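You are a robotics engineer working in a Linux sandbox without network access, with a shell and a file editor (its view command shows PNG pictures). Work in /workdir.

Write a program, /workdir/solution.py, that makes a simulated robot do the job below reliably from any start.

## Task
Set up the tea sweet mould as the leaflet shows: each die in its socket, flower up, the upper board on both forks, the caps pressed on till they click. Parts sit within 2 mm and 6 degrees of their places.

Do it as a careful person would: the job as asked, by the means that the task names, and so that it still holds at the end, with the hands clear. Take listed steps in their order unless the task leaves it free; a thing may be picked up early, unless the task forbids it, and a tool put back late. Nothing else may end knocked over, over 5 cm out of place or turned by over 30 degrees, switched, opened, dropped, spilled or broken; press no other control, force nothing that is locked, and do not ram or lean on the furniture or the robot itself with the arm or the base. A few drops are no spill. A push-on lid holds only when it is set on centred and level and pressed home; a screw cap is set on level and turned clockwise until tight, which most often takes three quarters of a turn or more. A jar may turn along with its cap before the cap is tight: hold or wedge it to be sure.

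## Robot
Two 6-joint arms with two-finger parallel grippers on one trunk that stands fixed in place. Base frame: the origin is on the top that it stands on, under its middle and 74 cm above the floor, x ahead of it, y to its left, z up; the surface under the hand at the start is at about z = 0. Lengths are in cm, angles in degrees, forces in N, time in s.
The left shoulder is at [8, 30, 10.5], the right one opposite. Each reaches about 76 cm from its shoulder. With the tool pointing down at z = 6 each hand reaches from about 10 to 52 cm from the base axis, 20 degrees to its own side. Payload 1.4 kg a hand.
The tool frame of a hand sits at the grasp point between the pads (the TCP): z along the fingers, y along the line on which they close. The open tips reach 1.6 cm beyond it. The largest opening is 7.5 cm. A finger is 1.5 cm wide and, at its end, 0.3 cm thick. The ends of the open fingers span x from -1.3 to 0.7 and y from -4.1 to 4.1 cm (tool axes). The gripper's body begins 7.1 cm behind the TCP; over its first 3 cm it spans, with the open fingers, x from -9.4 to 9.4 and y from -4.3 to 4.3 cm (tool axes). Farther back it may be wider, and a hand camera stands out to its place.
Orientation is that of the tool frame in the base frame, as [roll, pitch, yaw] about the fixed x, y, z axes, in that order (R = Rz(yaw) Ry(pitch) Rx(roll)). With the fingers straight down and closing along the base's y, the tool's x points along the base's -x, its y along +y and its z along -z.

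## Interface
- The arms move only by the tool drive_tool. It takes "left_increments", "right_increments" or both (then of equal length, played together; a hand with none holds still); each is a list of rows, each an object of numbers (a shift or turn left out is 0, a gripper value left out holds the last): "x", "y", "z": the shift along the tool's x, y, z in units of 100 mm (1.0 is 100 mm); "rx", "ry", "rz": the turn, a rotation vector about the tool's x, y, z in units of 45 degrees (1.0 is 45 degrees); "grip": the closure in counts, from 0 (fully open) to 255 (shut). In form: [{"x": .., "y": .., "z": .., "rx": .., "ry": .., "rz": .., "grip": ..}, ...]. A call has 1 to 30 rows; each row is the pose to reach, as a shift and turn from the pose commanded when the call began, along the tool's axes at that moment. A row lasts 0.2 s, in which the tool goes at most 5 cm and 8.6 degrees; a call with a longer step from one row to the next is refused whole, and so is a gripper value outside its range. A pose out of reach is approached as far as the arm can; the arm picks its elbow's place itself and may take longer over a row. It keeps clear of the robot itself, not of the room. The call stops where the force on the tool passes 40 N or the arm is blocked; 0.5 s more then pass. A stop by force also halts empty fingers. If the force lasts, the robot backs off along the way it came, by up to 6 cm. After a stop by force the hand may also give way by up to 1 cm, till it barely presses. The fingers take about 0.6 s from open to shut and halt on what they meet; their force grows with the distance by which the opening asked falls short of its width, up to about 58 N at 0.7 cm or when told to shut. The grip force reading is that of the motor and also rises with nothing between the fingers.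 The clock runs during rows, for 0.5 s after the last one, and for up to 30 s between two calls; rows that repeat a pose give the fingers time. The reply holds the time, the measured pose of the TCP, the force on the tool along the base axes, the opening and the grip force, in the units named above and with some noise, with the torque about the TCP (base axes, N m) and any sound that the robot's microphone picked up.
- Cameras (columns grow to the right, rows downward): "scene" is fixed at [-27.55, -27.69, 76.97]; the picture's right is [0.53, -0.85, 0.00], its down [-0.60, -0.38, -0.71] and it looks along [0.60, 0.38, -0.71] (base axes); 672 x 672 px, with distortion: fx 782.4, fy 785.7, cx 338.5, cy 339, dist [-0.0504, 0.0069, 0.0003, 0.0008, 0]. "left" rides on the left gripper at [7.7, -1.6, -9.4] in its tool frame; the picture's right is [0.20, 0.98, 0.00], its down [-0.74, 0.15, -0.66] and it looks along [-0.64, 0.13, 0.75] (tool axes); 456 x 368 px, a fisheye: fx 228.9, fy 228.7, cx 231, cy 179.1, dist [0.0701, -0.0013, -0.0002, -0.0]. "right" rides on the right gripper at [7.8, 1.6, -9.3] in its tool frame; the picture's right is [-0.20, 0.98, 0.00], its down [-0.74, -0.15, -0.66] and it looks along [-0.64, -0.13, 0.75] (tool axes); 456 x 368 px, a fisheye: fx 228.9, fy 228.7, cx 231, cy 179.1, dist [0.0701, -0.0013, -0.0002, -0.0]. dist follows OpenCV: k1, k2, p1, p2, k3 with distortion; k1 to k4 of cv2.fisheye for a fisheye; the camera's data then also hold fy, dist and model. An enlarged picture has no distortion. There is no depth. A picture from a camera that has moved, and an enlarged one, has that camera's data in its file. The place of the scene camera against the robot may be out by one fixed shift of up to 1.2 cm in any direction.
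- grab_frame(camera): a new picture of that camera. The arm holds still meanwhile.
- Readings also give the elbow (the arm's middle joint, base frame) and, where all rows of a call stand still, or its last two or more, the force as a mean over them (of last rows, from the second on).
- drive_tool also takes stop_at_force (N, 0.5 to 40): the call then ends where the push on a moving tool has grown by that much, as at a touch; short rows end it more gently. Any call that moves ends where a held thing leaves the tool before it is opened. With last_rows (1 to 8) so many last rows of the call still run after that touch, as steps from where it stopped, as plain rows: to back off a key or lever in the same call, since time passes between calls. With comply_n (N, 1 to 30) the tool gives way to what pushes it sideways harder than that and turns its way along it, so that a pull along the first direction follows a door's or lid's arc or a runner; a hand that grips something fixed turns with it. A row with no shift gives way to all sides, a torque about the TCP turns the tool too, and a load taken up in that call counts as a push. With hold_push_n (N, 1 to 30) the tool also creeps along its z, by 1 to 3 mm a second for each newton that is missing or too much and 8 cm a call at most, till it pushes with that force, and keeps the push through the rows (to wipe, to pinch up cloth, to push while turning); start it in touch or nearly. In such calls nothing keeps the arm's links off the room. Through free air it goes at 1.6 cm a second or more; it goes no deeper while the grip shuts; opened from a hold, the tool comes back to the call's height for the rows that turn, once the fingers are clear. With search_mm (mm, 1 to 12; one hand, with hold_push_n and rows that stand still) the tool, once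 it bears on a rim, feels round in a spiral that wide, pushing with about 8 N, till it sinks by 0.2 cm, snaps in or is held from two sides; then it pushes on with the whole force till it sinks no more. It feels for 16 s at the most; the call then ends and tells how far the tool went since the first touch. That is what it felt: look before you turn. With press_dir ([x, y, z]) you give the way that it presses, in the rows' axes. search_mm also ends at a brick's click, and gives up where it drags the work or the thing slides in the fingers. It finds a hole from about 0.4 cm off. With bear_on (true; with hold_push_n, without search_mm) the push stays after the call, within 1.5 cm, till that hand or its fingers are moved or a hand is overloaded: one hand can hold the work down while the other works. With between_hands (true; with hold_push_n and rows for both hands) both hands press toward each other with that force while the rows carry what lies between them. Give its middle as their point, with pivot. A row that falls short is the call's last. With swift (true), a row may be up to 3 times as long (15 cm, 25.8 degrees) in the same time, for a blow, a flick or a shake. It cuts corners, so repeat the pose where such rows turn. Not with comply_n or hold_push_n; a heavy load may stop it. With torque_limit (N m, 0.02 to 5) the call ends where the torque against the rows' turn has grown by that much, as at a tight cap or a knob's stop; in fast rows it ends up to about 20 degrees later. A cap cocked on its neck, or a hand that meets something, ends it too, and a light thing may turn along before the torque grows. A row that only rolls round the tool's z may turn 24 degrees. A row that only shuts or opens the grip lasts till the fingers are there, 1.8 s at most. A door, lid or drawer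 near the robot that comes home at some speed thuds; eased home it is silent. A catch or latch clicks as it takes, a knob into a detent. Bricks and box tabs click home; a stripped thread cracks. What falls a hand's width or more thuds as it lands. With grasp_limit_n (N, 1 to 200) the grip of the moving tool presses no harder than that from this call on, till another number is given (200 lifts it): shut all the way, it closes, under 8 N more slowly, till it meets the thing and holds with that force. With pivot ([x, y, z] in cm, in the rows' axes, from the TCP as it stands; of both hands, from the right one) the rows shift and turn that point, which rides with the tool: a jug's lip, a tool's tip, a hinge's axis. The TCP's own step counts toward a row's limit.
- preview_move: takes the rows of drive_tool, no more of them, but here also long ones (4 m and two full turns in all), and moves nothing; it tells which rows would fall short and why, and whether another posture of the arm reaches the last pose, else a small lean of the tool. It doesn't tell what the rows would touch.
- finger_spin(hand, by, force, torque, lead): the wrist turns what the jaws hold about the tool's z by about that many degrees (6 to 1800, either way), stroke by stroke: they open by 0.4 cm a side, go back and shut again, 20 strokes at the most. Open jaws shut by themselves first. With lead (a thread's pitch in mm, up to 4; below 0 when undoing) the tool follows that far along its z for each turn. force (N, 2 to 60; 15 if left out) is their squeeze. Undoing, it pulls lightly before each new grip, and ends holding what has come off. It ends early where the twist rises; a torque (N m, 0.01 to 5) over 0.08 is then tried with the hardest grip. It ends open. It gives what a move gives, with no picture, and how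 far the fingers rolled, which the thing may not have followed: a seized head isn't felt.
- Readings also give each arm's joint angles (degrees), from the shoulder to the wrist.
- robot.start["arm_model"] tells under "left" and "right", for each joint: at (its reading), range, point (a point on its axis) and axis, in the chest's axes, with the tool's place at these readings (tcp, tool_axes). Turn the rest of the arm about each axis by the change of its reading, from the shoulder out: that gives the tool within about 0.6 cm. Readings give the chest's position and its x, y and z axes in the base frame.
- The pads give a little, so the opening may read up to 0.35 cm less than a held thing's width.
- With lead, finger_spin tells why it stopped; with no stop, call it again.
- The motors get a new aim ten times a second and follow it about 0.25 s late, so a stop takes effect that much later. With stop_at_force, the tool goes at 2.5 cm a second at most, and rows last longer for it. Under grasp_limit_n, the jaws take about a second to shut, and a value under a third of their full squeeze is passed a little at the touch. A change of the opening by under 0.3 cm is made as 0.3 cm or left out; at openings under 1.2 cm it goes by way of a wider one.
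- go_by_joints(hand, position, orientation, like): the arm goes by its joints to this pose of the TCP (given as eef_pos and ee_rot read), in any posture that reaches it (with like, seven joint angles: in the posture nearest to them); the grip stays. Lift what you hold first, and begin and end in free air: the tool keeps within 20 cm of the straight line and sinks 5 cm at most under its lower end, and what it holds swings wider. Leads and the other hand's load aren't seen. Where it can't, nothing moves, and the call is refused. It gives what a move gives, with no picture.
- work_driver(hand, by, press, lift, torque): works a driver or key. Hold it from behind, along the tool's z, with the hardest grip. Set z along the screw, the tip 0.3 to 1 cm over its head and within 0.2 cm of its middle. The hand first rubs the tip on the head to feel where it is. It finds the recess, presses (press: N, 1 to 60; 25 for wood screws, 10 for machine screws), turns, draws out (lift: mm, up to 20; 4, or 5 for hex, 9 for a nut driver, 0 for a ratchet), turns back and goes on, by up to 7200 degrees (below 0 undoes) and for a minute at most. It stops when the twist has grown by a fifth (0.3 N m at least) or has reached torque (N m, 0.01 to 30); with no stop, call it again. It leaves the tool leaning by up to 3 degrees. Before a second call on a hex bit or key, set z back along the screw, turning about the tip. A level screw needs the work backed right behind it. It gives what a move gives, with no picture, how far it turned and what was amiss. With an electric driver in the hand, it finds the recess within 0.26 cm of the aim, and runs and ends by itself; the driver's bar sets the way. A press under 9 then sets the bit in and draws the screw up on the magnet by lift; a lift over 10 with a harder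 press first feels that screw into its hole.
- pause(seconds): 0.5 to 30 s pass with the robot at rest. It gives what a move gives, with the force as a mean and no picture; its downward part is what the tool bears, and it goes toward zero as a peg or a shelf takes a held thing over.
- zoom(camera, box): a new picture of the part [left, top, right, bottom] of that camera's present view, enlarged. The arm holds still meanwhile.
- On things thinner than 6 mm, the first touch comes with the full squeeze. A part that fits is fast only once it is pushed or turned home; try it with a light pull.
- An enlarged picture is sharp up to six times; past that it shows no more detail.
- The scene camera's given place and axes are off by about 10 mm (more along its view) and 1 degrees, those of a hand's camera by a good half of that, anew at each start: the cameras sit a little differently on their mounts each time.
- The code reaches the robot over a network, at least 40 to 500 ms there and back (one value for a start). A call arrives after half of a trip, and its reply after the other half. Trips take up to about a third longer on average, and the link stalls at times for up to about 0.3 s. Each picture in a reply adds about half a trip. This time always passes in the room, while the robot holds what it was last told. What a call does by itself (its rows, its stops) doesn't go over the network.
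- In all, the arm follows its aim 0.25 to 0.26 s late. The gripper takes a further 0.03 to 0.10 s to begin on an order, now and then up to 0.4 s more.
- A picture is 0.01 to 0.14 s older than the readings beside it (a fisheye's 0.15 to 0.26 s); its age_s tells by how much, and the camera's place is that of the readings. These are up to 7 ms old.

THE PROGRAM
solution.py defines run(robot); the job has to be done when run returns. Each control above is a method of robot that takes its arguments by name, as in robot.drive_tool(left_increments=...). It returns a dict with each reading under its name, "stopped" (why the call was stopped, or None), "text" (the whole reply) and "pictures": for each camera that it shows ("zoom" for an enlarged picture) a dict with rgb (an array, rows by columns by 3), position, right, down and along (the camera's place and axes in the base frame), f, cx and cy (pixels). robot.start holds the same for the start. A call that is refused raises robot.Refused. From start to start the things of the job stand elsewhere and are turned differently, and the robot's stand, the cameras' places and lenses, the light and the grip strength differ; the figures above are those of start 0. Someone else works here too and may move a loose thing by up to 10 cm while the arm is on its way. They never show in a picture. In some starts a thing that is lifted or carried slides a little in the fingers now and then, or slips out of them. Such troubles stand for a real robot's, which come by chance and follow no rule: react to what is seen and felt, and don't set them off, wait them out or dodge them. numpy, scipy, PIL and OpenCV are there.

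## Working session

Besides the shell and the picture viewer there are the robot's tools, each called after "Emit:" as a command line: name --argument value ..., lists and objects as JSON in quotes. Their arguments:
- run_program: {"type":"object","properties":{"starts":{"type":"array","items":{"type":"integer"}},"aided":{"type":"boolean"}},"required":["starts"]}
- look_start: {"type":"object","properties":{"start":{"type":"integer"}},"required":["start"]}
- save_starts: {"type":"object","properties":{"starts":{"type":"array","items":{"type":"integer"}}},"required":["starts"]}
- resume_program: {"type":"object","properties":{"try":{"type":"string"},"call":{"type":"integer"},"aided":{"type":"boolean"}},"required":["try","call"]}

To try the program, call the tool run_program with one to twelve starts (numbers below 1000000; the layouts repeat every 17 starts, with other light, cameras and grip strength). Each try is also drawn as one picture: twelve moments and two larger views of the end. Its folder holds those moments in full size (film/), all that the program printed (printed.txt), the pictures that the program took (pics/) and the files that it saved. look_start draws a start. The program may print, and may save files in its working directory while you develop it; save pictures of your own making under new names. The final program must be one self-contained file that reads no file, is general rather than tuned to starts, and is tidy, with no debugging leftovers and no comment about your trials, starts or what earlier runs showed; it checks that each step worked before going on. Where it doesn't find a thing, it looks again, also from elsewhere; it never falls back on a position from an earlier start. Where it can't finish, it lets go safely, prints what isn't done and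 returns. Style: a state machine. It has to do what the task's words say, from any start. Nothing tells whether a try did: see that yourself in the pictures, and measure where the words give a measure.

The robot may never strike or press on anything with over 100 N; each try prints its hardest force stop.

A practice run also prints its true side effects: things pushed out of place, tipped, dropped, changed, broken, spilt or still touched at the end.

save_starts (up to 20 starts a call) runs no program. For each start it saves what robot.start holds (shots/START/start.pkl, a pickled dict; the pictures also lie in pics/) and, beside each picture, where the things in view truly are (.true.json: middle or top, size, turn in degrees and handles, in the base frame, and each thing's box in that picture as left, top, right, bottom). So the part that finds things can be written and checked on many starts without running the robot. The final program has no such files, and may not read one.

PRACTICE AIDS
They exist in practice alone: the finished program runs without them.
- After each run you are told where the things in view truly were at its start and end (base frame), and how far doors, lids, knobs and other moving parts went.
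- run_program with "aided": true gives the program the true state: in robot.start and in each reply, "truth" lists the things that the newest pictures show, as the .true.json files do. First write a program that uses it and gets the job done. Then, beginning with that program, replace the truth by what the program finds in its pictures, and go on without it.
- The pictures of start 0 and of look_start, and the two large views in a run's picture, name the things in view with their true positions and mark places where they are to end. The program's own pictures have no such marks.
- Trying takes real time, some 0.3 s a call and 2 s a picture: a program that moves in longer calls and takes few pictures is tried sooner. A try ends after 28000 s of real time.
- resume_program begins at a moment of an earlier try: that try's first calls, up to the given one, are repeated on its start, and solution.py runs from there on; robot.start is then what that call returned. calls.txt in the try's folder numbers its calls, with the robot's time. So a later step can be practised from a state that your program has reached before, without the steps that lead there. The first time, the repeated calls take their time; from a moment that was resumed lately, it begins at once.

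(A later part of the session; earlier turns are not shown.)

```bash
cd /workdir && cat parts/e_world.py parts/f_plan.py
```

```text
# ---------------------------------------------------------------- seeing

GOOD_FIT, BAD_FIT = 0.55, 0.4
NEAR = 14
LEAST_AREA = {'white': 150, 'wood': 25, 'yellow': 2.0, 'red': 1.2}  # of a patch that may be a thing


def read_pose(reply, hand):
    return pose(reply[hand + '_eef_pos'], Rotation.from_euler('xyz', reply[hand + '_ee_rot'], True).as_matrix())


def level_doubt(T, shifts, degrees):
    """The doubt of a thing at T that may have slid and turned on a level surface."""
    return spread((shifts, shifts, 0.02), (0.1, 0.1, degrees), pose(rotation=T[:3, :3].T))


class Thing:
    def __init__(self, name, kind):
        self.name, self.kind, self.shape = name, kind, SHAPES[kind]
        self.known = False
        self.seat = None  # the place on the mould where it has been seen to sit
        self.clicked = False
        self.setbacks = 0


class View:
    """A camera's whole picture."""

    def __init__(self, camera, data):
        self.camera, self.frame, self.picture = camera, camera + ' camera', Picture(data)
        self.enlarged = []
        self.seen = set()


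class World:
    """What the robot knows of itself and the things, and the looking that keeps it up to date."""

    def __init__(self, robot):
        self.robot = robot
        self.belief, self.random = Belief(), np.random.default_rng(0)
        self.leaflet, self.lower = Thing('leaflet', 'leaflet'), Thing('lower board', 'lower')
        self.upper = Thing('upper board', 'upper')
        self.things = [self.leaflet, self.lower, self.upper]
        self.things += [Thing(f'{kind} die', kind) for kind in DIES]
        self.things += [Thing(f'{kind} {number}', kind) for kind in ('fork', 'cap') for number in (1, 2)]
        self.gap = {}
        self.puzzles = []  # spots where something showed that couldn't be told
        cameras = {name: Picture(data).pose for name, data in robot.start['pictures'].items()}
        self.belief.set('scene camera', cameras['scene'], spread((0.9, 0.9, 1.3), 0.9))
        for hand in HANDS:
            tool = read_pose(robot.start, hand)
            self.belief.add_arm(hand, solve_joints(hand, tool))
            self.belief.set(hand + ' camera', inv(tool) @ cameras[hand], spread(0.55, 0.4), hand)
        self.read(robot.start)

    def read(self, reply):
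        for hand in HANDS:
            self.belief.move(hand, solve_joints(hand, read_pose(reply, hand)))
            self.gap[hand] = reply[hand + '_finger_gap']

    def pose(self, thing):
        return self.belief.pose(thing.name)

    def travelled(self, thing, T):
        """How far the thing is, at most, from where it would be at T."""
        return norm(apply(self.pose(thing) - T, thing.shape.skin)).max()

    def holder(self, thing):
        parent = self.belief.parent.get(thing.name)
        return parent if thing.known and parent in HANDS else None

    def loose(self):
        return [thing for thing in self.things if thing.known and not thing.seat and not self.holder(thing)]

    def robot_bodies(self, hands=HANDS):
        bodies = [(MAST, np.eye(4))] + [(ARM_FOOT, pose(arm_base(hand))) for hand in HANDS]
        for hand in hands:
            links = self.belief.links(hand, self.belief.readings[hand])
            bodies += [*zip(LINKS, links), (gripper_body(round(self.gap[hand], 1)), links[-1])]
        return bodies

    def parts(self, thing):
        """The things that are seated on this one."""
        return [part for part in self.things if part.seat and thing is self.lower]

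    def look_of(self, thing):
        parts = [(part.shape, self.belief.pose(part.name, thing.name)) for part in self.parts(thing)]
        return Assembly(thing.shape, parts) if parts else thing.shape

    def blockers(self, frame=None, skip=None, hands=HANDS):
        """The solids of the robot and of the things, in a frame."""
        back = inv(self.belief.pose(frame))
        margin = 1.0 if frame == 'scene camera' else 0.1
        solids = [solid for body, T in self.robot_bodies(hands) for solid in place_solids(body.solids, back @ T, margin)]
        others = [thing for thing in self.things if thing not in (skip, *self.parts(skip))]
        return solids + self._solids(frame, others, -0.03)

    def _solids(self, frame, things, margin):
        return [solid for thing in things if thing.known and (self.lower.known or not thing.seat)
                for solid in place_solids(thing.shape.solids, self.belief.pose(thing.name, frame), margin)]

    def grab(self, camera):
        return View(camera, self.robot.grab_frame(camera=camera)['pictures'][camera])

    def enlarge(self, view, points):
        """A list with an enlarged picture of these points of the camera's frame; empty if they are out of view."""
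        pixels, size = view.picture.pixels(points), view.picture.size
        pixels = pixels[view.picture.shows(pixels, -10)]
        if not len(pixels):
            return []
        half = np.clip(0.6 * np.ptp(pixels, axis=0).max() + 6, size[0] / 12, size[1] / 2)
        middle = np.clip((pixels.min(0) + pixels.max(0)) / 2, half, size - half)
        reply = self.robot.zoom(camera=view.camera, box=[int(v) for v in np.r_[middle - half, middle + half]])
        return [Picture(reply['pictures']['zoom'], view.picture.table_colour)]

    def see_fingers(self, hand):
        """Finds where the hand's camera sits, from the fingers in its picture."""
        view, shape = self.grab(hand), fingers_shape(self.gap[hand])
        guess = self.belief.pose(hand, view.frame)
        pictures = [view.picture] + self.enlarge(view, apply(guess, shape.edges[:, 0]))
        fit = Fit(shape, pictures, guess, self.belief.doubt(hand, view.frame)).search(0.25).refine()
        note('fingers', hand, fit=fit)  # dev
        if fit.quality > GOOD_FIT:
            self.belief.measure(hand, view.frame, fit.miss, fit.error + spread(0.02, 1.0))
        return fit.quality > GOOD_FIT

    def track(self, thing, view, closely=False):
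        """Corrects the belief by what the view shows of a known thing.

        Gives True if it is seen, False if it should show but doesn't, and None if the view can't tell.
        """
        name, shape, belief = thing.name, self.look_of(thing), self.belief
        guess, doubt = belief.pose(name, view.frame), belief.doubt(name, view.frame)
        blockers = self.blockers(view.frame, thing)
        alike = [other for other in self.things if other is not thing and other.shape.colour == shape.colour]
        backdrop = self._solids(view.frame, alike, 0.05)
        points = shape.visible(guess, blockers)[0]
        if view.picture.shows(view.picture.pixels(points)).sum() * shape.spacing < 1.8 * shape.radius:
            return None
        pictures = (self.enlarge(view, points) if closely else view.enlarged) + [view.picture]

        setting = blockers, backdrop, 0.0 if shape.colour == 'yellow' else 0.5
        fit = Fit(shape, pictures, guess, doubt + spread(0.05, 6 / shape.radius), *setting)
        if np.trace(doubt[:3, :3]) + np.trace(doubt[3:, 3:]) * shape.radius ** 2 / 3 > 0.35 ** 2:
            fit.search(0.4)
        fit.refine()
        if fit.quality < GOOD_FIT + 0.1 or belief.surprise(name, view.frame, fit.miss, fit.error) > 4.5:
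            if not closely and not view.enlarged:
                return self.track(thing, view, closely=True)
            if belief.parent[name]:
                moved = spread(0.5, 25 / shape.radius + 3, pose(shape.middle))
            else:
                moved = level_doubt(self.pose(thing), 0.8, 40 / shape.radius)
            wider = Fit(shape, pictures, guess, fit.doubt + moved, *setting).search(0.4).refine()
            note('  first', name, view.camera, fit=fit)  # dev
            fit = wider if wider.quality > fit.quality - 0.02 else fit
            if fit.quality > GOOD_FIT and belief.surprise(name, view.frame, fit.miss, fit.error) > 4.5:
                note('  MOVED', name, belief.surprise(name, view.frame, fit.miss, fit.error))  # dev
                belief.loosen(name, moved)
        note('track', name, view.camera, belief.surprise(name, view.frame, fit.miss, fit.error), fit=fit)  # dev
        if fit.quality < GOOD_FIT:
            plain = fit.sharpness * shape.radius > 18 and fit.expected > 3 * shape.radius
            return False if plain and fit.quality < BAD_FIT else None
        belief.measure(name, view.frame, fit.miss, fit.error + (spread(0.5, 3) if thing is self.leaflet else 0))
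        view.seen.add(thing)
        return True

    def scan(self, view, near=None):
        """Checks the loose things that the view shows, and looks in it for the others; if asked, near a spot only."""
        for thing in sorted(self.loose(), key=lambda thing: thing is not self.lower):
            if thing in view.seen or near is not None and (
                    thing is self.leaflet or norm(apply(self.pose(thing), thing.shape.skin) - near).min() > NEAR):
                continue
            if self.track(thing, view) is False and thing is not self.leaflet:
                note('  GONE', thing.name)  # dev
                thing.known = False
        for colour in LEAST_AREA:
            if (colour == 'white') == self.leaflet.known:
                continue
            tried = np.zeros(view.picture.size[::-1], bool)
            for _ in range(12):
                unseen = [thing for thing in self.things if thing.shape.colour == colour
                          and not (thing in view.seen or thing.seat or self.holder(thing))]
                pixels = self._strange_patch(view, colour, tried, near) if unseen else None
                if pixels is None:
                    break
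                if not self._identify(view, unseen, pixels):
                    tried[pixels[:, 1], pixels[:, 0]] = True

    def _strange_patch(self, view, colour, tried, near):
        """The pixels of the largest patch of a colour that no known thing accounts for."""
        picture, camera = view.picture, self.belief.pose(view.frame)
        mask = cv2.morphologyEx((picture.maps[colour] > 0.5).astype(np.uint8), cv2.MORPH_CLOSE, np.ones((3, 3)))
        pixels = np.argwhere(mask & ~tried)[:, ::-1]
        rays = picture.rays(pixels)
        distance = camera[2, 3] / np.maximum(-rays @ camera[2, :3], 0.2)
        points = rays * distance[:, None]
        x, y, _ = apply(camera, points).T
        keep = picture.shows(pixels) & (x > -8) & (np.hypot(x - 6, abs(y) - 30) < (110 if colour == 'white' else 78))
        if near is not None:
            keep &= np.hypot(x - near[0], y - near[1]) < NEAR
        same = [thing for thing in self.things if thing.shape.colour in (colour, 'white', 'red')]
        bodies = self.robot_bodies() if colour == 'white' else []
        if colour == 'yellow' and self.lower.known:
            bodies.append((BRASS_AND_LABEL, self.pose(self.lower)))
        solids = self._solids(view.frame, same, 0.5)
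        solids += [solid for body, T in bodies for solid in place_solids(body.solids, inv(camera) @ T, 0.5)]
        keep[keep] = ~hidden(points[keep], np.zeros(3), solids)
        area = np.zeros(mask.shape)
        area[pixels[keep, 1], pixels[keep, 0]] = (distance[keep] / picture.focal[0]) ** 2
        mask = cv2.morphologyEx((area > 0).astype(np.uint8), cv2.MORPH_OPEN, np.ones((5, 5)))
        labels = cv2.connectedComponents(mask)[1]
        areas = np.bincount(labels.ravel(), (area * mask).ravel())
        return np.argwhere(labels == areas.argmax())[:, ::-1] if areas.max() > LEAST_AREA[colour] else None

    def _identify(self, view, unseen, pixels):
        """Tries each kind of thing of its colour on a patch, and takes in the one that fits if it is unseen."""
        camera, colour, random = self.belief.pose(view.frame), unseen[0].shape.colour, self.random
        small = colour in ('yellow', 'red')
        seeds = random.choice(pixels, 200 if small else 900)
        rays = view.picture.rays(seeds + random.normal(size=seeds.shape) * 0.25 * pixels.std(0)) @ camera[:3, :3].T
        rays /= np.maximum(-rays[:, 2:], 0.1)
        spots = camera[:3, 3] + rays * (camera[2, 3] - 2)
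        pictures = [view.picture]
        if colour != 'white':
            pictures = self.enlarge(view, apply(inv(camera), spots + 1.5 * unit(random.normal(size=spots.shape))))
            pictures += [] if small and pictures else [view.picture]
        blockers = self.blockers(view.frame)
        backdrop = self._solids(view.frame, [thing for thing in self.things if thing.shape.colour == colour], 0.05)
        missing = {thing.kind for thing in unseen if not thing.known}
        kinds = {thing.kind: self.look_of(thing) for thing in self.things if thing.shape.colour == colour}
        levels = self._levels(camera[:3, 3], np.median(rays, 0))
        upright = [(kind, np.eye(4)) for kind in kinds]
        otherwise = [(kind, shift(z=level) @ rest) for kind in kinds if kind in missing
                     for level in levels for rest in SHAPES[kind].rests[0 if level else 1:]]
        results = []
        for ways in (upright, otherwise):
            for kind, rest in ways:
                shape = kinds[kind]
                for T in rough_poses(shape, rest, pictures[-1], camera, rays):
                    self.belief.set('candidate', T, level_doubt(T, 0.2 + shape.radius / 15, 30 / shape.radius + 1))
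                    guess = self.belief.pose('candidate', view.frame)
                    height_doubt = T[2, :3] @ self.belief.doubt('candidate', view.frame)[:3, :3] @ T[2, :3]
                    sight = np.r_[inv(guess)[:3, 3] / camera[2, 3], 0, 0, 0]
                    doubt = self.belief.doubt('candidate') + spread(0.1, 1.0) + height_doubt * np.outer(sight, sight)
                    fit = Fit(shape, pictures, guess, doubt, blockers, backdrop, 0.4 * (colour == 'wood'))
                    results.append((fit.search(2 * shape.spacing, 500).refine(), kind, T))
            if not results:
                return False
            fit, kind, T = max(results, key=lambda result: result[0].quality)
            if fit.quality > 0.8:
                break
        rival = max((other.quality for other, name, _ in results if name != kind), default=0)
        note('identify', kind, view.camera, 'rival', rival, T[:3, 3], yaw_of(T) / DEG, tilt_of(T) / DEG, fit=fit)  # dev
        found = camera @ fit.pose
        distances = {thing: norm(self.pose(thing)[:2, 3] - found[:2, 3]) if thing.known else 3
                     for thing in unseen if thing.kind == kind and (fit.quality > 0.8 or not thing.known)}
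        if fit.quality < max(GOOD_FIT + 0.1 * small, rival + 0.05) or fit.expected < 2.2 * fit.shape.radius \
                or min(distances.values(), default=NEAR) >= NEAR:
            self.puzzles.append(np.median(spots, 0))
            return False
        thing = min(distances, key=distances.get)
        T = pose(np.r_[found[:2, 3], T[2, 3]]) @ turn('z', yaw_of(found @ inv(T))) @ pose(rotation=T[:3, :3])
        self.belief.set(thing.name, T, level_doubt(T, 5, 20) + (spread(0.5, 3) if thing is self.leaflet else 0))
        miss = twist(inv(self.belief.pose(thing.name, view.frame)) @ fit.pose) + fit.miss - fit.offset
        self.belief.measure(thing.name, view.frame, miss, fit.error)
        thing.known = True
        view.seen.add(thing)
        return True

    def _levels(self, eye, ray):
        """The heights of the surfaces that a thing seen along a ray may lie on. The ray falls by 1."""
        levels = [0.0]
        for board in self.things:
            if board.known and board.shape.colour == 'wood' and not self.holder(board):
                T = self.pose(board)
                top = T[2, 3] + board.shape.height
                spot = apply(inv(T), eye + ray * (eye[2] - top - 1.3))
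                if (abs(spot[:2]) < board.shape.outline.max(0) + 1.5).all():
                    levels += [top, SOCKET_FLOOR] if board is self.lower else [top]
        return levels


# ---------------------------------------------------------------- planning

HOVER = 4.5  # the hand comes down on a thing, and leaves it, over this height
ROOMY = 2.2  # clearance that is enough on the way


def box_distance(points, half, rounding):
    x, y, z = np.moveaxis(abs(points) - half + (rounding, rounding, 0), -1, 0)
    side = np.hypot(np.maximum(x, 0), np.maximum(y, 0)) + np.minimum(np.maximum(x, y), 0) - rounding
    return np.hypot(np.maximum(side, 0), np.maximum(z, 0)) + np.minimum(np.maximum(side, z), 0)


def finger_balls():
    """Balls (x, y, z, radius) that stand for the shut fingers but their very ends, with a margin."""
    levels, *sides = np.array(FINGER_ROOM).T
    balls = []
    for z in (1.0, 0.3, -0.5, -1.5, -2.6, -3.7, -5.2):
        x0, x1, _, thick = (np.interp(z, levels, side) for side in sides)
        for x in np.linspace(x0 + thick / 2, x1 - thick / 2, math.ceil((x1 - x0) / (0.5 + thick * 0.7)) + 1):
            balls += [(x, y, z, thick / 2 + 0.07 * (1 - z)) for y in (-thick / 2, thick / 2)]
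    return np.array(balls)


FINGER_BALLS = finger_balls()
HAND_BALLS = np.array([(x, y, -7.8, 2.2) for x in (-8, -4.5, -1) for y in (-2.8, 0, 2.8)]
                      + [(-4.4, 0, z, 3.9) for z in (-11, -14.5, -18)]
                      + [(1.5, 0, -12, 2.0), (4.5, -0.5, -11.5, 2.4), (8.1, -1.6, -10.7, 2.4)])  # the left hand's
LINK_BALLS = (np.array([(0, 0, 15, 5.0), (0, 0, 21, 5.5), (0, 0, 27, 6.0)]),
              np.array([(-6, 0, z, 5.2) for z in (2, 8, 14, 19, 24.5)]),
              np.array([(-6.2, 0, 7.2, 5.0), (-3.5, 0, 2, 5.0)]))


def joint_room(hand, q):
    """The least angle that is left to a joint's limit, or to the stretched arm; below 0 if out of reach."""
    low, high = joint_limits(hand)
    low[2] = 30 * DEG
    low[0], high[0] = max(low[0], -135 * DEG), min(high[0], 135 * DEG)
    return np.nan_to_num(np.minimum(q - low, high - q).min(-1), nan=-1)


class Space:
    """The room in which one arm moves."""

    def __init__(self, world, hand, skip=None, other_arm=True):
        self.belief, self.hand, self.gap, self.random = world.belief, hand, world.gap[hand], world.random
        bodies = [(*pair, 0) for pair in world.robot_bodies([other for other in HANDS if other != hand and other_arm])]
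        if not world.leaflet.known:
            bodies.append((LEAFLET_ROOM, np.eye(4), 0))
        self.load = np.zeros((0, 4))
        self.caution = max(1 - 0.12 * skip.setbacks, 0.7) if skip else 1  # scales the room that is left round the hand
        for thing in world.things:
            if thing is skip or not thing.known:
                continue
            if world.holder(thing) == hand:
                self.load = np.pad(apply(self.belief.pose(thing.name, hand), thing.shape.skin), ((0, 0), (0, 1)))
            else:
                doubt = math.sqrt(self.belief.doubt(thing.name, hand).diagonal()[:3].max())
                bodies.append((thing.shape, world.pose(thing), 0 if skip else np.clip(1.5 * doubt - 0.8, 0, 3)))
        self.boxes = [(T @ frame, half + margin, rounding + margin)
                      for body, T, margin in bodies for frame, half, rounding in body.boxes]

    def distance(self, points):
        """From each point to the nearest obstacle, up to 11."""
        result = np.full(points.shape[:-1], 11.0)
        x, y, z = np.moveaxis(points, -1, 0).astype(np.float32)
        for T, half, rounding in self.boxes:
            reach = abs(T[:3, :3]) @ half + 11
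            near = (z < T[2, 3] + reach[2]) & (abs(x - T[0, 3]) < reach[0]) & (abs(y - T[1, 3]) < reach[1])
            result[near] = np.minimum(result[near], box_distance(apply(inv(T), points[near]), half, rounding))
        return result

    def clearance(self, q, gaps=None):
        """For each row of joint readings, how clear the arm and its load are of everything."""
        links = self.belief.links(self.hand, q)
        balls = np.vstack([FINGER_BALLS, HAND_BALLS * (1, SIDE[self.hand], 1, self.caution), self.load])
        points = apply(links[-1], balls[:, :3])
        opening = links[-1][:, :3, 1] * np.reshape(self.gap if gaps is None else gaps, (-1, 1)) / 2
        points[:, :len(FINGER_BALLS)] += np.sign(FINGER_BALLS[:, 1:2]) * opening[:, None]
        frame, half, _ = LINKS[0].boxes[0]
        own = (box_distance(apply(inv(links[0] @ frame), points), half, 1.5) - balls[:, 3]).min(1)
        points = np.hstack([points] + [apply(T, link[:, :3]) for T, link in zip(links, LINK_BALLS)])
        radii = np.vstack([balls, *LINK_BALLS])[:, 3]
        return np.minimum(own, (np.minimum(self.distance(points), points[..., 2]) - radii).min(1))

    def effort(self, tools, gaps, lifts, lenient=False):
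        """How awkward each tool pose is to reach, along with the poses shifted from it by the lifts."""
        stages = [self.belief.joints(self.hand, pose(lift) @ tools) for lift in [np.zeros(3), *lifts]]
        room = np.min([joint_room(self.hand, q) for q in stages], 0)
        tilt = np.arccos(np.clip(-tools[:, 2, 2], -1, 1))
        good = (room > (0 if lenient else 4 * DEG)) & (tilt < 65 * DEG) & (abs(tools[:, 2, 1]) < 0.55)
        clear = np.full(len(tools), ROOMY)
        for q in (stages[0], stages[-1]):
            for chunk in np.array_split(np.flatnonzero(good), good.sum() // 2000 + 1):
                clear[chunk] = np.minimum(clear[chunk], self.clearance(q[chunk], gaps[chunk]))
            good &= clear > (-0.15 if lenient else 0.15)
        cost = (tilt / (30 * DEG)) ** 2 + 8 * abs(tools[:, 2, 1]) + 3 * ramp(room, 18 * DEG, 4 * DEG) ** 2 \
            + 4 * ramp(clear, 0.75, 0.15) ** 2 + 0.1 * stages[0][:, 5] ** 2 + ramp(stages[0][:, 2], 80 * DEG, 30 * DEG)
        return np.where(good, cost, np.inf)

    def route(self, goal):
        """Joint readings to pass on the way to the goal, or None."""
        ends = np.array([self.belief.readings[self.hand], goal])
        scale = np.array([40, 40, 35, 25, 18, 10])  # roughly how far each joint moves the hand
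        snug = np.minimum(self.clearance(ends), ROOMY) - 0.15
        care = 1.0

        def free(q):
            needed = (snug + 0.1 * care ** 2 * norm((q[:, None] - ends) * scale)).min(1)
            return self.clearance(q) > np.minimum(needed, care * ROOMY)

        def passable(a, b):
            return free(np.linspace(a, b, int(norm((b - a) * scale) / 0.7) + 2)).all()

        if passable(*ends):
            return ends
        random = self.random
        for count, care in ((300, 1.0), (900, 1.0), (900, 0.6)):
            share = np.clip(random.uniform(-0.5, 1.5, (count, 1)), 0, 1)
            nodes = ends[0] + share * (ends[1] - ends[0]) \
                + (random.normal(size=(count, 6)) - (0, 1, 0.5, 0, 0, 0)) / scale * random.uniform(1, 4, (count, 1)) ** 2
            raised = random.uniform((-40, 35, 10, -10), (20, 110, 85, 10), (count // 10, 4)) * DEG
            nodes[:4 * len(raised), 1:5] = np.tile(raised, (4, 1))
            nodes = nodes[joint_room(self.hand, nodes) > 2 * DEG]
            nodes = np.vstack([ends, nodes[free(nodes)]])
            lengths = norm((nodes[:, None] - nodes) * scale) ** 1.1 + 3
            checked = {}
            for _ in range(count // 2):
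                total, before = dijkstra(lengths, indices=1, return_predecessors=True)
                if np.isinf(total[0]):
                    break
                path = [0]
                while path[-1] != 1:
                    path.append(before[path[-1]])
                for a, b in zip(path, path[1:]):
                    if (a, b) not in checked:
                        checked[a, b] = passable(nodes[a], nodes[b])
                    if not checked[a, b]:
                        lengths[a, b] = lengths[b, a] = np.inf
                        lengths[max(a, b)] += 0.5
                if all(checked[step] for step in zip(path, path[1:])):
                    return nodes[path]
        return None

    def viewpoints(self, points, solids, distance, slope):
        """Joint readings, the best first, at which the camera sees the points from about this distance and slope."""
        low, high = joint_limits(self.hand)
        target = points.mean(0)
        q = self.random.uniform(low, high, (40000, 6)) * (0.35, 0.7, 1, 1, 0.6, 0.95)
        q[:, 0] += math.atan2(*(target - arm_base(self.hand))[1::-1])
        q = q[(joint_room(self.hand, q) > 5 * DEG) & (abs(q[:, 1:4].sum(1) - 160 * DEG) < 50 * DEG)]
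        cameras = self.belief.links(self.hand, q)[-1] @ self.belief.value[self.hand + ' camera']
        sight = target - cameras[:, :3, 3]
        aim = (cameras[:, :3, :3] @ unit((0, -0.4, 1)) * unit(sight)).sum(1)
        cost = 40 * (1 - aim) + abs(norm(sight) - distance) / 6 + 3 * abs(np.arcsin(-unit(sight)[:, 2]) - slope) \
            + 0.3 * norm(q - self.belief.readings[self.hand])
        best = np.argsort(cost)[:250]
        best = best[(self.clearance(q[best]) > ROOMY + 1.5) & (aim[best] > 0.9)][:40]
        shown = np.array([1 - hidden(points, eye, solids).mean() for eye in cameras[best, :3, 3]])
        return q[best[np.argsort(cost[best] - 8 * shown)]]
```

```bash
cd /workdir && cat parts/g_arm.py parts/h_moves.py
```

```text
# ---------------------------------------------------------------- moving

LAG = np.array([0.17, 0.3, 0.32, 0.22, 0.26, 0.25]) * DEG  # by which friction holds a joint behind its command
STIFFNESS = np.array([80, 80, 80, 10, 10, 10]) * 100  # of the joints, in N cm a radian
MOST_LEAD = np.array([1, 2, 2, 4, 4, 3]) * DEG


class Setback(Exception):
    """A step didn't work out."""


class Arm:
    def __init__(self, world, hand):
        self.world, self.belief, self.hand = world, world.belief, hand
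        self.command = read_pose(world.robot.start, hand)
        self.side = np.zeros(6)  # the way in which each joint was last driven
        self.heard = ''
        self.adrift = True  # whether the robot's commanded pose may differ from ours

    @property
    def q(self):
        return self.belief.readings[self.hand]

    @property
    def tool(self):
        return self.belief.pose(self.hand)

    def _send(self, commands, gaps=None, **options):
        rows = []
        for i, command in enumerate(commands):
            step = twist(inv(self.command) @ command) / np.repeat((10, 45 * DEG), 3)
            rows.append(dict(zip(('x', 'y', 'z', 'rx', 'ry', 'rz'), map(float, step))))
            if gaps is not None:
                rows[-1]['grip'] = round(255 * float(np.clip(1 - gaps[i] / OPEN, 0, 1)))
        reply = self.world.robot.drive_tool(**{self.hand + '_increments': rows}, **options)
        self.world.read(reply)
        self.heard += str(reply.get('heard', ''))
        if reply['stopped'] or any('out of reach' in key for key in reply):
            self.command, self.adrift = read_pose(reply, self.hand), True
            raise Setback(reply['stopped'] or 'a pose was out of reach')
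        self.command = commands[-1]

    def anchor(self):
        """Makes the pose that the robot holds for commanded agree with ours again. Needs free air."""
        angles = Rotation.from_matrix(self.command[:3, :3]).as_euler('xyz', True)
        try:
            self.world.read(self.world.robot.go_by_joints(
                hand=self.hand, position=self.command[:3, 3].tolist(), orientation=angles.tolist()))
            self.adrift = False
        except self.world.robot.Refused:
            self.command = tool_pose(self.hand, self.q + LAG * self.side)

    def follow(self, path, pace, keep_lead=False):
        """Passes the joint readings of the path, by at most the pace in a row, allowing for friction.

        With keep_lead the command stays as far ahead as load and friction hold the arm back now.
        """
        path = np.vstack([np.linspace(a, b, 12) for a, b in zip(path, path[1:])])
        tools = tool_pose(self.hand, path)
        steps = np.maximum(norm(np.diff(tools[:, :3, 3], axis=0)), 30 * norm(rotvec(inv(tools[:-1]) @ tools[1:])))
        way = np.r_[0, np.cumsum(steps + 1e-9)]
        time = np.linspace(0, 1, math.ceil(1.5 * way[-1] / pace) + 2)
        share = time - np.sin(2 * math.pi * time) / (4 * math.pi)
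        path = np.array([np.interp(share * way[-1], way, angles) for angles in path.T]).T
        lead = np.clip(solve_joints(self.hand, self.command) - path[0] - LAG * self.side, -MOST_LEAD, MOST_LEAD)
        commands = []
        for before, q, done in zip(path, path[1:], share[1:]):
            self.side = np.clip(self.side + (q - before) / (0.04 * DEG), -1, 1)
            commands.append(tool_pose(self.hand, q + LAG * self.side + lead * (1 if keep_lead else 1 - done)))
        commands.append(commands[-1])
        for start in range(0, len(commands), 24):
            self._send(commands[start:start + 24])

    def travel(self, goal, pace=3.8):
        """Goes round the obstacles to these joint readings."""
        if not joint_room(self.hand, goal) > 0:
            raise Setback('a pose is out of reach')
        if abs(goal - self.q).max() > 1.5 * DEG:
            path = Space(self.world, self.hand).route(goal)
            if path is None:
                raise Setback('no way is free')
            note('travel', self.hand, len(path), goal / DEG)  # dev
            self.follow(path, pace)
        if self.adrift:
            self.anchor()

    def glide(self, tool, pace=1.0, keep_lead=True):
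        """Takes the tool straight to a true pose."""
        start = self.tool
        path = self.belief.joints(self.hand, np.array([blend(start, tool, share) for share in np.linspace(0, 1, 6)]))
        if np.isnan(path).any():
            raise Setback('a pose is out of reach')
        low, high = joint_limits(self.hand)
        self.follow(np.clip(path - path[0] + self.q, low + DEG, high - DEG), pace, keep_lead)

    def lift(self, height, pace=1.0):
        """Takes the tool straight up, and eases off whatever it has leant on."""
        self.glide(shift(z=height) @ self.tool, pace, keep_lead=False)

    def push(self, point, forces):
        """Leans on a point with these forces, one in a row, and eases off again."""
        forces = np.vstack([np.linspace(0, forces[0], 5)[1:], forces, np.linspace(forces[-1], 0, 5)[1:]])
        torques = np.c_[forces, np.cross(point, forces)] @ joint_twists(self.hand, self.q)
        low, high = joint_limits(self.hand)
        q = solve_joints(self.hand, self.command) + torques / STIFFNESS
        self._send(tool_pose(self.hand, np.clip(q, low + DEG / 2, high - DEG / 2)))

    def grip(self, *gaps):
        """Takes the fingers through these openings, one in a row."""
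        self._send([self.command] * (len(gaps) + 1), [*gaps, gaps[-1]])


# ---------------------------------------------------------------- choosing moves

STEPS = dict.fromkeys(DIES, 2) | {'fork': 3, 'upper': 4, 'cap': 5}  # as the leaflet numbers them


class Seat:
    """A part's place on the lower board, and the shifts by which the part comes in."""

    def __init__(self, name, kind, place, way, leeway=0.3):
        self.name, self.kind, self.place, self.way, self.leeway = name, kind, place, np.array(way, float), leeway

    def misplacement(self, T):
        """How a part at T, in the lower board's frame, is off this place."""
        options = inv(self.place) @ T @ SHAPES[self.kind].symmetries
        return options[np.trace(options, axis1=1, axis2=2).argmax()]

    def foot_shifts(self, T):
        foot = ring(SHAPES[self.kind].outline, 0)
        return apply(self.misplacement(T), foot) - foot

    def misfit(self, T):
        """Under 1 if the part sits in this place."""
        off = twist(self.misplacement(T))
        return max(*abs(off[:3]) / self.leeway, norm(off[3:]) / (12 * DEG), self.foot_shifts(T)[:, 2].max() / 0.36)


SEATS = [Seat(f'{kind} die', kind, shift(die[1], 0, SOCKET_FLOOR), [(0, 0, 4.5), (0, 0, 1.45)])
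         for kind, die in DIES.items()]
SEATS.append(Seat('upper board', 'upper', shift(z=UPPER_Z), [(0, 0, 5.2), (0, 0, 3.95), (0, 0, 2.7)]))
for end_name, end_turn in (('diamond', turn('z', 0)), ('round', turn('z', math.pi))):
    SEATS.append(Seat(f'fork by the {end_name} die', 'fork', end_turn @ shift(FORK_X, 0, BOARD_TOP),
                      [(0.4, 0, 6.6), (0.4, 0, 5.5), (0.03, 0, 0.8)], (0.14, 0.3, 0.25)))
    SEATS.append(Seat(f'cap by the {end_name} die', 'cap', end_turn @ shift(POST_X, 0, CAP_Z),
                      [(0, 0, 3.0), (0, 0, 1.45)]))

PICK_SPARE, RELEASE_SPARE = 1.8, 0.9  # by how much the fingers open wider than a thing
REGRASP_COST = 6.0


class Move:
    """One pick and place: to a seat, or to a pose on the table from where the thing is gripped anew."""

    def __init__(self, cost, thing, hand, grasp, width, target):
        self.cost, self.thing, self.hand, self.grasp, self.width, self.target = cost, thing, hand, grasp, width, target


def table_spots(thing, now, space):
    """Poses, clear of everything, at which a thing that is now at this pose may be set down."""
    random, rests = space.random, thing.shape.rests[:2 if tilt_of(now) > 60 * DEG else 1]
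    poses = []
    for _ in range(1500):
        x, y, yaw = random.uniform((14, -46, 0), (44, 46, 2 * math.pi))
        T = flat_pose(x, y * random.choice((0.4, 1)), yaw) @ rests[random.integers(len(rests))]
        if space.distance(apply(T, thing.shape.skin)).min() > 3:
            poses.append(T)
            if len(poses) == 60 * len(rests):
                break
    return poses


def plan_move(world, thing, seats, direct=True, regrasp=False):
    """The easiest first move that takes a thing toward one of the seats. Setbacks make the choice vary."""
    shape, now = thing.shape, world.pose(thing)
    tools, widths, costs = (np.array(column) for column in zip(*shape.grasps))
    grasps = shape.symmetries[:, None] @ tools
    spaces = [Space(world, hand, thing, other_arm=False) for hand in HANDS]

    def efforts(T, spare, lifts=(HOVER * UP,)):
        """By hand, symmetry and grasp."""
        gaps = np.tile(np.minimum(widths + spare, OPEN), len(grasps))
        return np.array([space.effort((T @ grasps).reshape(-1, 4, 4), gaps, lifts).reshape(grasps.shape[:2])
                         for space in spaces])

    goals = [world.pose(world.lower) @ seat.place for seat in seats]
    targets = list(seats)
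    onward = np.array([1.5 * efforts(T, RELEASE_SPARE, seat.way[::-1] @ T[:3, :3].T).min(1)
                       for T, seat in zip(goals, seats)]) + costs
    if regrasp:
        spots = table_spots(thing, now, spaces[0])
        at_spot = np.array([efforts(T, PICK_SPARE).min(1) for T in spots]).reshape(-1, *onward.shape[1:])
        targets += spots
        for _ in range(3):
            rest_of_way = (at_spot + onward.min(0)).min((1, 2), keepdims=True)
            onward = np.vstack([onward[:len(seats)], at_spot + costs + rest_of_way + REGRASP_COST])
    if not direct:
        onward[:len(seats)] = np.inf
    picks = efforts(now, PICK_SPARE)
    total = picks + max(thing.setbacks - 1, 0) * world.random.uniform(0, 2, picks.shape) + onward[:, :, None]
    target, hand, symmetry, grasp = np.unravel_index(total.argmin(), total.shape)
    return Move(total.min(), thing, HANDS[hand], grasps[symmetry, grasp], widths[grasp], targets[target])
```

```bash
cd /workdir && cat parts/i_job.py; cat dev/hooks.py
```

```text
# ---------------------------------------------------------------- the job

MOST_SETBACKS = 14
SEARCH_SPOTS = ((38, 0), (18, 14), (18, -14), (48, 32), (48, -32), (22, 46), (22, -46), (58, 12), (58, -12),
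                (4, 14), (4, -14), (64, 36), (64, -36), (44, 56), (44, -56), (4, 52), (4, -52))


def parked(hand):
    return np.array([60 * SIDE[hand], -22, 98, 80, 0, 0]) * DEG


class Job:
    """The state machine. Each state is a method that does one step, checks it and returns the next state."""

    def __init__(self, robot):
        self.world = World(robot)
        self.belief, self.lower = self.world.belief, self.world.lower
        self.arms = {hand: Arm(self.world, hand) for hand in HANDS}
        self.move = None
        self.setbacks = 0
        self.after_setback = self.prepare
        self.checked_step = STEPS['fork']  # the mould is inspected before any step of the leaflet after this one

    def run(self):
        state = self.prepare
        while state and self.setbacks < MOST_SETBACKS + 4:
            note('STATE', state.__name__)  # dev
            try:
                state = state()
            except (Setback, self.world.robot.Refused) as trouble:
                note('SETBACK', trouble)  # dev
                self.setbacks += 1
                if self.setbacks == MOST_SETBACKS:
                    print(f'Giving up: {trouble}.')
                state = self.recover
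        for seat in self.open_seats():
            print(f'Not done: the {seat.name} is not in its place.')

    # states

    def prepare(self):
        """Swings the arms out of the way and finds where their cameras sit."""
        for hand, arm in self.arms.items():
            raised = arm.q - np.array([0, 14, 0, 0, 0, 0]) * DEG
            aside = parked(hand) - np.array([10 * SIDE[hand] * (self.setbacks % 5), 0, 0, 0, 0, 0]) * DEG
            arm.follow([arm.q, raised, np.r_[arm.q[0], aside[1:]], aside], 3.8)
            arm.anchor()
            arm.grip(4.0)
            if not self.world.see_fingers(hand):
                raise Setback(f'the {hand} fingers don\'t show')
            arm.grip(OPEN)
        self.after_setback = self.survey
        return self.survey

    def survey(self):
        """Finds all things, and lets both hands see the lower board from far and near."""
        self.find([self.world.leaflet, self.lower])
        board = apply(self.world.pose(self.lower), self.lower.shape.skin)
        for hand in HANDS:
            for distance, slope in ((38, 50), (24, 70)):
                self.look_from(hand, board, distance, slope, self.lower)
                self.world.scan(self.world.grab(hand))
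        self.find(self.world.things)
        self.after_setback = self.choose
        return self.choose

    def inspect(self):
        """Looks at both halves of the mould, to see whether it and all that is on it still sit in their places."""
        world = self.world
        self.find(world.things)
        covered = DIES if world.upper.seat else ()
        for end in (-1, 1):
            points = apply(world.pose(self.lower), np.linspace((end * 2, 0, 10), (end * 19, 0, 10), 6))
            view = world.grab(self.look_at(points, 22, 60))
            view.enlarged = world.enlarge(view, apply(inv(self.belief.pose(view.frame)), points - 6 * UP))
            if not world.track(self.lower, view):
                self.lose(self.lower)
                raise Setback('the lower board has moved')
            for thing in world.things:
                if self.on_mould(thing) and thing.kind not in covered and end * self.on_board(thing)[0, 3] > -1:
                    self.judge(thing, world.track(thing, view, closely=thing is not world.upper))
        self.checked_step = max(self.step(), STEPS['fork'])
        return self.choose

    def choose(self):
        """Picks the next move: first for what lies loose on the mould, then the easiest of the leaflet's step."""
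        world, step = self.world, self.step()
        self.move = None
        if step > self.checked_step:
            return self.inspect
        if not self.open_seats() or any(thing.clicked for thing in world.things) and step < STEPS['cap']:
            return self.finish
        self.find(world.things)
        wanted = [thing for thing in world.loose() if STEPS.get(thing.kind) == step]
        strays = [thing for thing in world.things if self.on_mould(thing)
                  and (not thing.seat or thing is world.upper and step < STEPS['upper'])]

        def plan(thing, regrasp=False):
            seats = [seat for seat in SEATS if seat.kind == thing.kind and seat in self.open_seats() + [thing.seat]]
            return plan_move(world, thing, seats, thing in wanted, regrasp)

        for things in (strays, wanted):
            for move in sorted(map(plan, things), key=lambda move: move.cost):
                move = move if move.cost < REGRASP_COST + 4 else plan(move.thing, regrasp=True)
                note('PLAN', move.thing.name, move.hand, move.cost, getattr(move.target, 'name', 'table'), 180 - tilt_of(self.world.pose(move.thing) @ move.grasp) / DEG)  # dev
                if np.isfinite(move.cost):
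                    self.move = move
                    return self.approach
                move.thing.setbacks += 1
        raise Setback(f'the {wanted[0].name} can\'t be reached')

    def approach(self):
        """Brings the open fingers over the thing, looks whether all is still as planned, and comes down."""
        world, arm, thing = self.world, self.arm, self.move.thing
        planned = world.pose(thing)
        self.make_way(arm.hand)
        arm.grip(self.move.width + PICK_SPARE)
        arm.travel(self.belief.joints(arm.hand, self.over_thing(HOVER)))
        view = world.grab(arm.hand)
        thing.known = bool(world.track(thing, view, closely=True))
        world.puzzles = []
        world.scan(view, planned[:3, 3])
        if not thing.known or world.travelled(thing, planned) > 2:
            world.puzzles.append(planned[:3, 3])
            raise Setback(f'the {thing.name} is not where it was')
        arm.glide(self.over_thing(HOVER - 1))
        if not world.track(thing, world.grab(arm.hand), closely=True):
            self.lose(thing)
            raise Setback(f'the {thing.name} is not where it was')
        tools = self.over_thing(0)[None]
        if np.isinf(Space(world, arm.hand, thing).effort(tools, np.array([world.gap[arm.hand]]), [], True)[0]):
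            raise Setback(f'there is no room to grip the {thing.name}')
        arm.glide(tools[0])
        return self.take

    def take(self):
        """Grips the thing, lifts it and sees how it sits in the fingers."""
        world, arm, thing, width = self.world, self.arm, self.move.thing, self.move.width
        if world.track(thing, world.grab(arm.hand)) is False:
            self.lose(thing)
            raise Setback(f'the {thing.name} is not between the fingers')
        for _ in range(3):
            note('grasp error', tw(inv(self.over_thing(0)) @ arm.tool))  # dev
            if norm(self.over_thing(0)[:3, 3] - arm.tool[:3, 3]) < 0.12:
                break
            arm.glide(self.over_thing(0))
        arm.grip(width + 0.6, width, width - 0.6, 0)
        note('gap', world.gap[arm.hand], width)  # dev
        if abs(world.gap[arm.hand] - width) > 0.6:
            self.lose(thing)
            raise Setback(f'the fingers missed the {thing.name}')
        thing.seat = None
        self.belief.attach(thing.name, arm.hand, spread(0.2, 3, pose(thing.shape.middle)))
        arm.lift(HOVER)
        if not world.track(thing, world.grab(arm.hand), closely=True):
            raise Setback(f'the {thing.name} doesn\'t show in the fingers')
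        note('in hand', tw(self.belief.pose(thing.name, arm.hand) @ self.move.grasp))  # dev
        return self.carry if isinstance(self.move.target, Seat) else self.set_down

    def carry(self):
        """Takes the thing over its seat."""
        arm, thing, seat = self.arm, self.move.thing, self.move.target
        T = self.world.pose(self.lower) @ seat.place
        lifts = seat.way[::-1] @ T[:3, :3].T
        goal = self.easiest(T @ thing.shape.symmetries, lifts)
        arm.travel(self.belief.joints(arm.hand, pose(lifts[-1]) @ goal @ self.belief.pose(arm.hand, thing.name)), 2.8)
        self.watch()
        return self.insert

    def insert(self):
        """Lines the thing up by sight and lowers it. Where it catches, a light circling push helps it in."""
        arm, thing, seat = self.arm, self.move.thing, self.move.target
        arm.heard = ''
        first = 1
        for _ in range(4):
            if all(self.align(offset) for offset in seat.way[first:]):
                arm.glide(self.tool_for(-0.25 * UP), 0.4)
                self.watch()
                note('INSERTED', seat.name, tw(seat.misplacement(self.on_board(thing))))  # dev
                if self.height() > 0.25:
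                    arm.push(self.world.pose(thing)[:3, 3], np.tile(ring(polygon(8, 2.0), -5), (2, 1)))
                    self.watch()
                    note('WIGGLED', seat.name, tw(seat.misplacement(self.on_board(thing))))  # dev
                if self.height() < 0.3:
                    return self.press if thing.kind == 'cap' else self.release
            first = max(1, np.count_nonzero(seat.way[:, 2] > self.height() + 0.2) - 1)
            arm.lift(max(seat.way[first, 2] - self.height(), 0.5))
        raise Setback(f'the {seat.name} doesn\'t go in')

    def press(self):
        """Presses the cap straight down, harder and harder, until it clicks."""
        arm, thing = self.arm, self.move.thing
        for force in (14, 20, 26, 31, 35):
            arm.push(self.world.pose(thing)[:3, 3], np.linspace(0.6, 1, 5)[[0, 1, 2, 3, 4, 4, 4, 2, 0], None] * force * -UP)
            note('PRESSED', force, arm.heard)  # dev
            if 'snap' in arm.heard or 'click' in arm.heard:
                thing.clicked = True
                return self.release
        raise Setback(f'the {self.move.target.name} doesn\'t click')

    def release(self):
        """Lets go, and sees whether the thing stays in its place."""
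        thing, seat = self.move.thing, self.move.target
        self.let_go(self.lower.name)
        self.judge(thing, self.watch())
        if thing.seat is not seat:
            raise Setback(f'the {seat.name} is not in its place')
        return self.choose

    def set_down(self):
        """Puts the thing on the table and finds it there anew."""
        world, arm, thing = self.world, self.arm, self.move.thing
        goal = self.easiest(self.move.target @ thing.shape.symmetries, [HOVER * UP])
        for height in (HOVER, 0.5, -0.15):
            tool = shift(z=height) @ goal @ self.belief.pose(arm.hand, thing.name)
            if height == HOVER:
                arm.travel(self.belief.joints(arm.hand, tool), 2.8)
                world.track(thing, world.grab(arm.hand), closely=True)
            else:
                arm.glide(tool, 0.7)
        self.let_go(None)
        self.lose(thing)
        world.scan(world.grab(arm.hand), goal[:3, 3])
        return self.choose if self.setbacks < MOST_SETBACKS else self.finish

    def recover(self):
        """Frees the hand after a setback. What it still holds goes back on the table."""
        if self.move:
            world, arm, thing = self.world, self.arm, self.move.thing
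            thing.setbacks += 1
            world.read(world.robot.pause(seconds=1.5))
            held = world.holder(thing)
            if held or arm.adrift or self.on_mould(thing):
                self.checked_step = 0
            if held and world.gap[arm.hand] < 1:
                self.lose(thing)
            elif held and not (thing.clicked or 'snap' in arm.heard):
                arm.heard = ''
                self.rise()
                spots = np.array(table_spots(thing, world.pose(thing), Space(world, arm.hand, thing))).reshape(-1, 1, 4, 4)
                self.move.target = self.easiest((spots @ thing.shape.symmetries).reshape(-1, 4, 4), [HOVER * UP])
                return self.set_down
            elif held:
                thing.clicked = thing.kind == 'cap'
                self.let_go(self.lower.name)
            arm.grip(world.gap[arm.hand] + 0.6)
            move, self.move = self.move, None
            self.rise(self.arms[move.hand])
            arm.grip(OPEN)
        return self.after_setback if self.setbacks < MOST_SETBACKS else self.finish

    def finish(self):
        """Takes both hands clear."""
        self.make_way(None)

    # what the states share

    @property
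    def arm(self):
        return self.arms[self.move.hand]

    def open_seats(self):
        return [seat for seat in SEATS if all(thing.seat is not seat for thing in self.world.things)]

    def step(self):
        return min((STEPS[seat.kind] for seat in self.open_seats()), default=math.inf)

    def on_board(self, thing):
        return self.belief.pose(thing.name, self.lower.name)

    def on_mould(self, thing):
        if not thing.known or thing.kind not in STEPS:
            return False
        points = apply(self.on_board(thing), thing.shape.skin)
        return ((abs(points[:, :2]) < self.lower.shape.outline.max(0) - 0.3).all(1) & (points[:, 2] > BOARD_TOP)).any()

    def judge(self, thing, seen):
        """Notes in which seat, if any, a thing sits that has just been looked for."""
        if seen is False and not thing.clicked:
            self.lose(thing)
            return
        T = self.on_board(thing)
        seat = min((seat for seat in SEATS if seat.kind == thing.kind), key=lambda seat: seat.misfit(T))
        note('JUDGED', seat.name, seen, seat.misfit(T), tw(seat.misplacement(T)))  # dev
        sits = thing.clicked if thing.kind == 'cap' else seat.misfit(T) < (1.4 if thing.seat else 1)
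        thing.seat = seat if sits else None
        if sits:
            play = np.array([0.25 if thing.kind == 'fork' else 0.05, 0.05, 0.01, 0.001, 0.001, 0.06 / thing.shape.radius])
            off = seat.misplacement(T)
            turned = inv(seat.place @ off) @ T
            self.belief.set(thing.name, seat.place @ from_twist(np.clip(twist(off), -play, play)) @ turned,
                            spread(play[:3], play[3:] / DEG), self.lower.name)

    def lose(self, thing):
        """Forgets where a thing is. The search for it begins where it was."""
        self.world.puzzles = [self.world.pose(thing)[:3, 3]]
        thing.known, thing.seat = False, None

    def make_way(self, hand):
        """Parks the arms other than this one."""
        for other in HANDS:
            if other != hand:
                self.arms[other].travel(parked(other))

    def rise(self, arm=None):
        arm = arm or self.arm
        for _ in range(2):
            if Space(self.world, arm.hand).clearance(arm.q[None])[0] < 1.5 or arm.tool[2, 3] < 7:
                arm.lift(3)

    def look_from(self, hand, points, distance, slope, thing=None):
        self.make_way(hand)
        space = Space(self.world, hand)
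        blockers = self.world.blockers(None, thing, [other for other in HANDS if other != hand])
        for q in space.viewpoints(points, blockers, distance, slope * DEG)[:3]:
            path = space.route(q)
            if path is not None:
                self.arms[hand].follow(path, 3.8)
                return True
        return False

    def look_at(self, points, distance, slope):
        """Brings the nearer hand's camera to the points, else the other's, and tells which."""
        for hand in HANDS[::1 if points[:, 1].mean() > 0 else -1]:
            if self.look_from(hand, points, distance, slope):
                break
        return hand

    def find(self, things):
        """Looks, from more and more places, until these things are known."""
        world = self.world
        spots = world.puzzles[:2] + [None] + list(SEARCH_SPOTS)
        for _ in range(30):
            if all(thing.known for thing in things):
                world.puzzles = []
                return
            if not spots:
                break
            spot, world.puzzles = spots.pop(0), []
            if spot is None:
                self.make_way(None)
                world.scan(world.grab('scene'))
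                spots = world.puzzles[:4] + spots
            else:
                hand = self.look_at(np.r_[spot[:2], 2][None], 28, world.random.uniform(50, 75))
                world.scan(world.grab(hand))
        raise Setback('not everything is to be found')

    def over_thing(self, height):
        """The tool's pose at this height over the planned grasp."""
        tool = self.world.pose(self.move.thing) @ self.move.grasp
        return pose(height * unit(UP - tool[:3, 1] * tool[2, 1])) @ tool

    def easiest(self, poses, lifts):
        """Of these poses of the held thing, the one that the hand reaches best."""
        hand, thing = self.move.hand, self.move.thing
        gaps = np.full(len(poses), self.move.width + 0.5)
        effort = Space(self.world, hand, thing).effort(poses @ self.belief.pose(hand, thing.name), gaps, lifts, True)
        if not np.isfinite(effort).any():
            raise Setback(f'the {thing.name} sits badly in the fingers')
        return poses[effort.argmin()]

    def let_go(self, support):
        """Opens the fingers a little and takes the hand up."""
        arm, thing = self.arm, self.move.thing
        gap = self.world.gap[arm.hand]
        self.belief.attach(thing.name, support, spread(0.2, 8 / thing.shape.radius))
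        arm.grip(gap + 0.2, gap + RELEASE_SPARE, gap + RELEASE_SPARE)
        arm.heard = ''
        arm.lift(3, 0.8)

    def watch(self):
        """Looks at the mould and at the thing in work, and tells whether that shows."""
        world, thing, view = self.world, self.move.thing, self.world.grab(self.arm.hand)
        middle = apply(self.belief.pose(thing.name, view.frame), thing.shape.middle)
        view.enlarged = world.enlarge(view, middle + 4.2 * np.r_[np.eye(3), -np.eye(3)])
        if world.track(self.lower, view) is False:
            raise Setback('the lower board is not where it was')
        self.belief.loosen(thing.name, spread(0.02, 1 / thing.shape.radius))
        return world.track(thing, view)

    def height(self):
        """Of the thing in work over its seat."""
        return self.move.target.misplacement(self.on_board(self.move.thing))[2, 3]

    def tool_for(self, offset):
        """The tool's pose that holds the thing at this shift from its seat."""
        seat = self.move.target
        place = self.world.pose(self.lower) @ seat.place
        return place @ pose(offset) @ inv(place @ seat.misplacement(self.on_board(self.move.thing))) @ self.arm.tool

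    def align(self, offset):
        """Brings the thing to this shift from its seat, by sight. Gives False if it catches on the mould."""
        def error():
            return norm((self.move.target.foot_shifts(self.on_board(self.move.thing)) - offset) * (1, 1, 0.3)).max()

        board = self.world.pose(self.lower)
        for look in range(4):
            for nudge in range(4):
                self.arm.glide(self.tool_for(offset), 0.7)
                note('  nudge', error(), tw(inv(pose(offset)) @ self.move.target.misplacement(self.on_board(self.move.thing))))  # dev
                if error() < 0.08:
                    break
                if nudge and self.height() > offset[2] + 0.5:
                    return False
            self.watch()
            note('align', error(), tw(inv(pose(offset)) @ self.move.target.misplacement(self.on_board(self.move.thing))))  # dev
            if self.world.travelled(self.lower, board) > 1:
                return False
            if error() < 0.1 + 0.02 * look:
                break
        return True


def run(robot):
    Job(robot).run()


# ---- development hooks
import pickle, time, traceback, os
DEV = dict(n=0, t=0.0, log=[], lines=[], fits=[], job=None, t0=time.time())
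def tw(T): x = twist(T); return np.r_[x[:3] * 10, x[3:] / DEG]
def _fmt(a):
    if isinstance(a, np.ndarray): return '[' + ' '.join('%.1f' % v for v in a.ravel()) + ']'
    if isinstance(a, (float, np.floating)): return '%.2f' % a
    return str(a)
def note(*a, fit=None):
    s = '%d %.0fs ' % (DEV['n'], DEV['t']) + ' '.join(map(_fmt, a))
    if fit is not None:
        s += ' F%d q%.2f p%.2f e%.0f s%.0f ' % (len(DEV['fits']), fit.quality, fit.paint, fit.expected, fit.sharpness) + _fmt(tw(from_twist(fit.offset)))
        X, _, _, k = fit._edges()
        DEV['fits'].append([(p.call, p.pixels(X).astype(np.float32), k.astype(np.int8)) for p in fit.pictures])
        DEV.setdefault('refit', []).append(dict(line=s, kind=next((n for n, v in SHAPES.items() if v is fit.shape), None), parts=[(next(n for n, v in SHAPES.items() if v is a), b) for a, b in getattr(fit.shape, 'parts', [])[1:]], lenience=fit.lenience, guess=fit.guess, doubt=fit.doubt, pose=fit.pose, error=fit.error,
            blockers=[b.astype(np.float32) for b in fit.blockers], backdrop=[b.astype(np.float32) for b in fit.backdrop], calls=[p.call for p in fit.pictures], table=fit.pictures[0].table_colour))
    if a[0] == 'STATE':
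        w = DEV['job'].world
        DEV.setdefault('states', []).append((DEV['n'], a[1], {t.name: w.pose(t) for t in w.things if t.known}))
        if a[1] == STOP_AT: raise SystemExit
    DEV['lines'].append(s)
_init = Picture.__init__
def _pinit(self, data, *a): _init(self, data, *a); self.call = data.get('call')
Picture.__init__ = _pinit
class _Rec:
    def __init__(s, r): s.r = r; s.start = r.start; s.Refused = r.Refused; s.keep('start', {}, r.start)
    def keep(s, name, k, r):
        for c, p in r.get('pictures', {}).items(): p['call'] = '%03d_%s' % (DEV['n'], c)
        DEV['t'] = r.get('time', DEV['t'])
        DEV['log'].append((name, k, {**r, 'pictures': {c: {a: b for a, b in p.items() if a != 'rgb'} for c, p in r.get('pictures', {}).items()}}))
    def __getattr__(s, name):
        def f(**k):
            try: r = getattr(s.r, name)(**k)
            except s.Refused as e:
                DEV['n'] += 1; DEV['log'].append((name, k, str(e))); raise
            DEV['n'] += 1; s.keep(name, k, r)
            odd = {a: b for a, b in r.items() if not a.startswith(('left_', 'right_', 'chest', 'taken')) and 'joints allow' not in a and 'times; it' not in a and a not in ('text', 'time', 'pictures', 'truth') and b is not None}
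            if odd: note('REPLY', odd)
            return r
        return f
def run(robot):
    try:
        DEV['job'] = Job(_Rec(robot)); DEV['job'].run()
    except SystemExit: pass
    except Exception:
        note('CRASH', traceback.format_exc()); raise
    finally:
        note('END', 'cpu', time.process_time(), 'wall', time.time() - DEV['t0'])
        open('notes.txt', 'w').write('\n'.join(DEV['lines']) + '\n')
        pickle.dump({k: DEV.get(k) for k in ('log', 'fits', 'states', 'refit')}, open('log.pkl', 'wb'))
```

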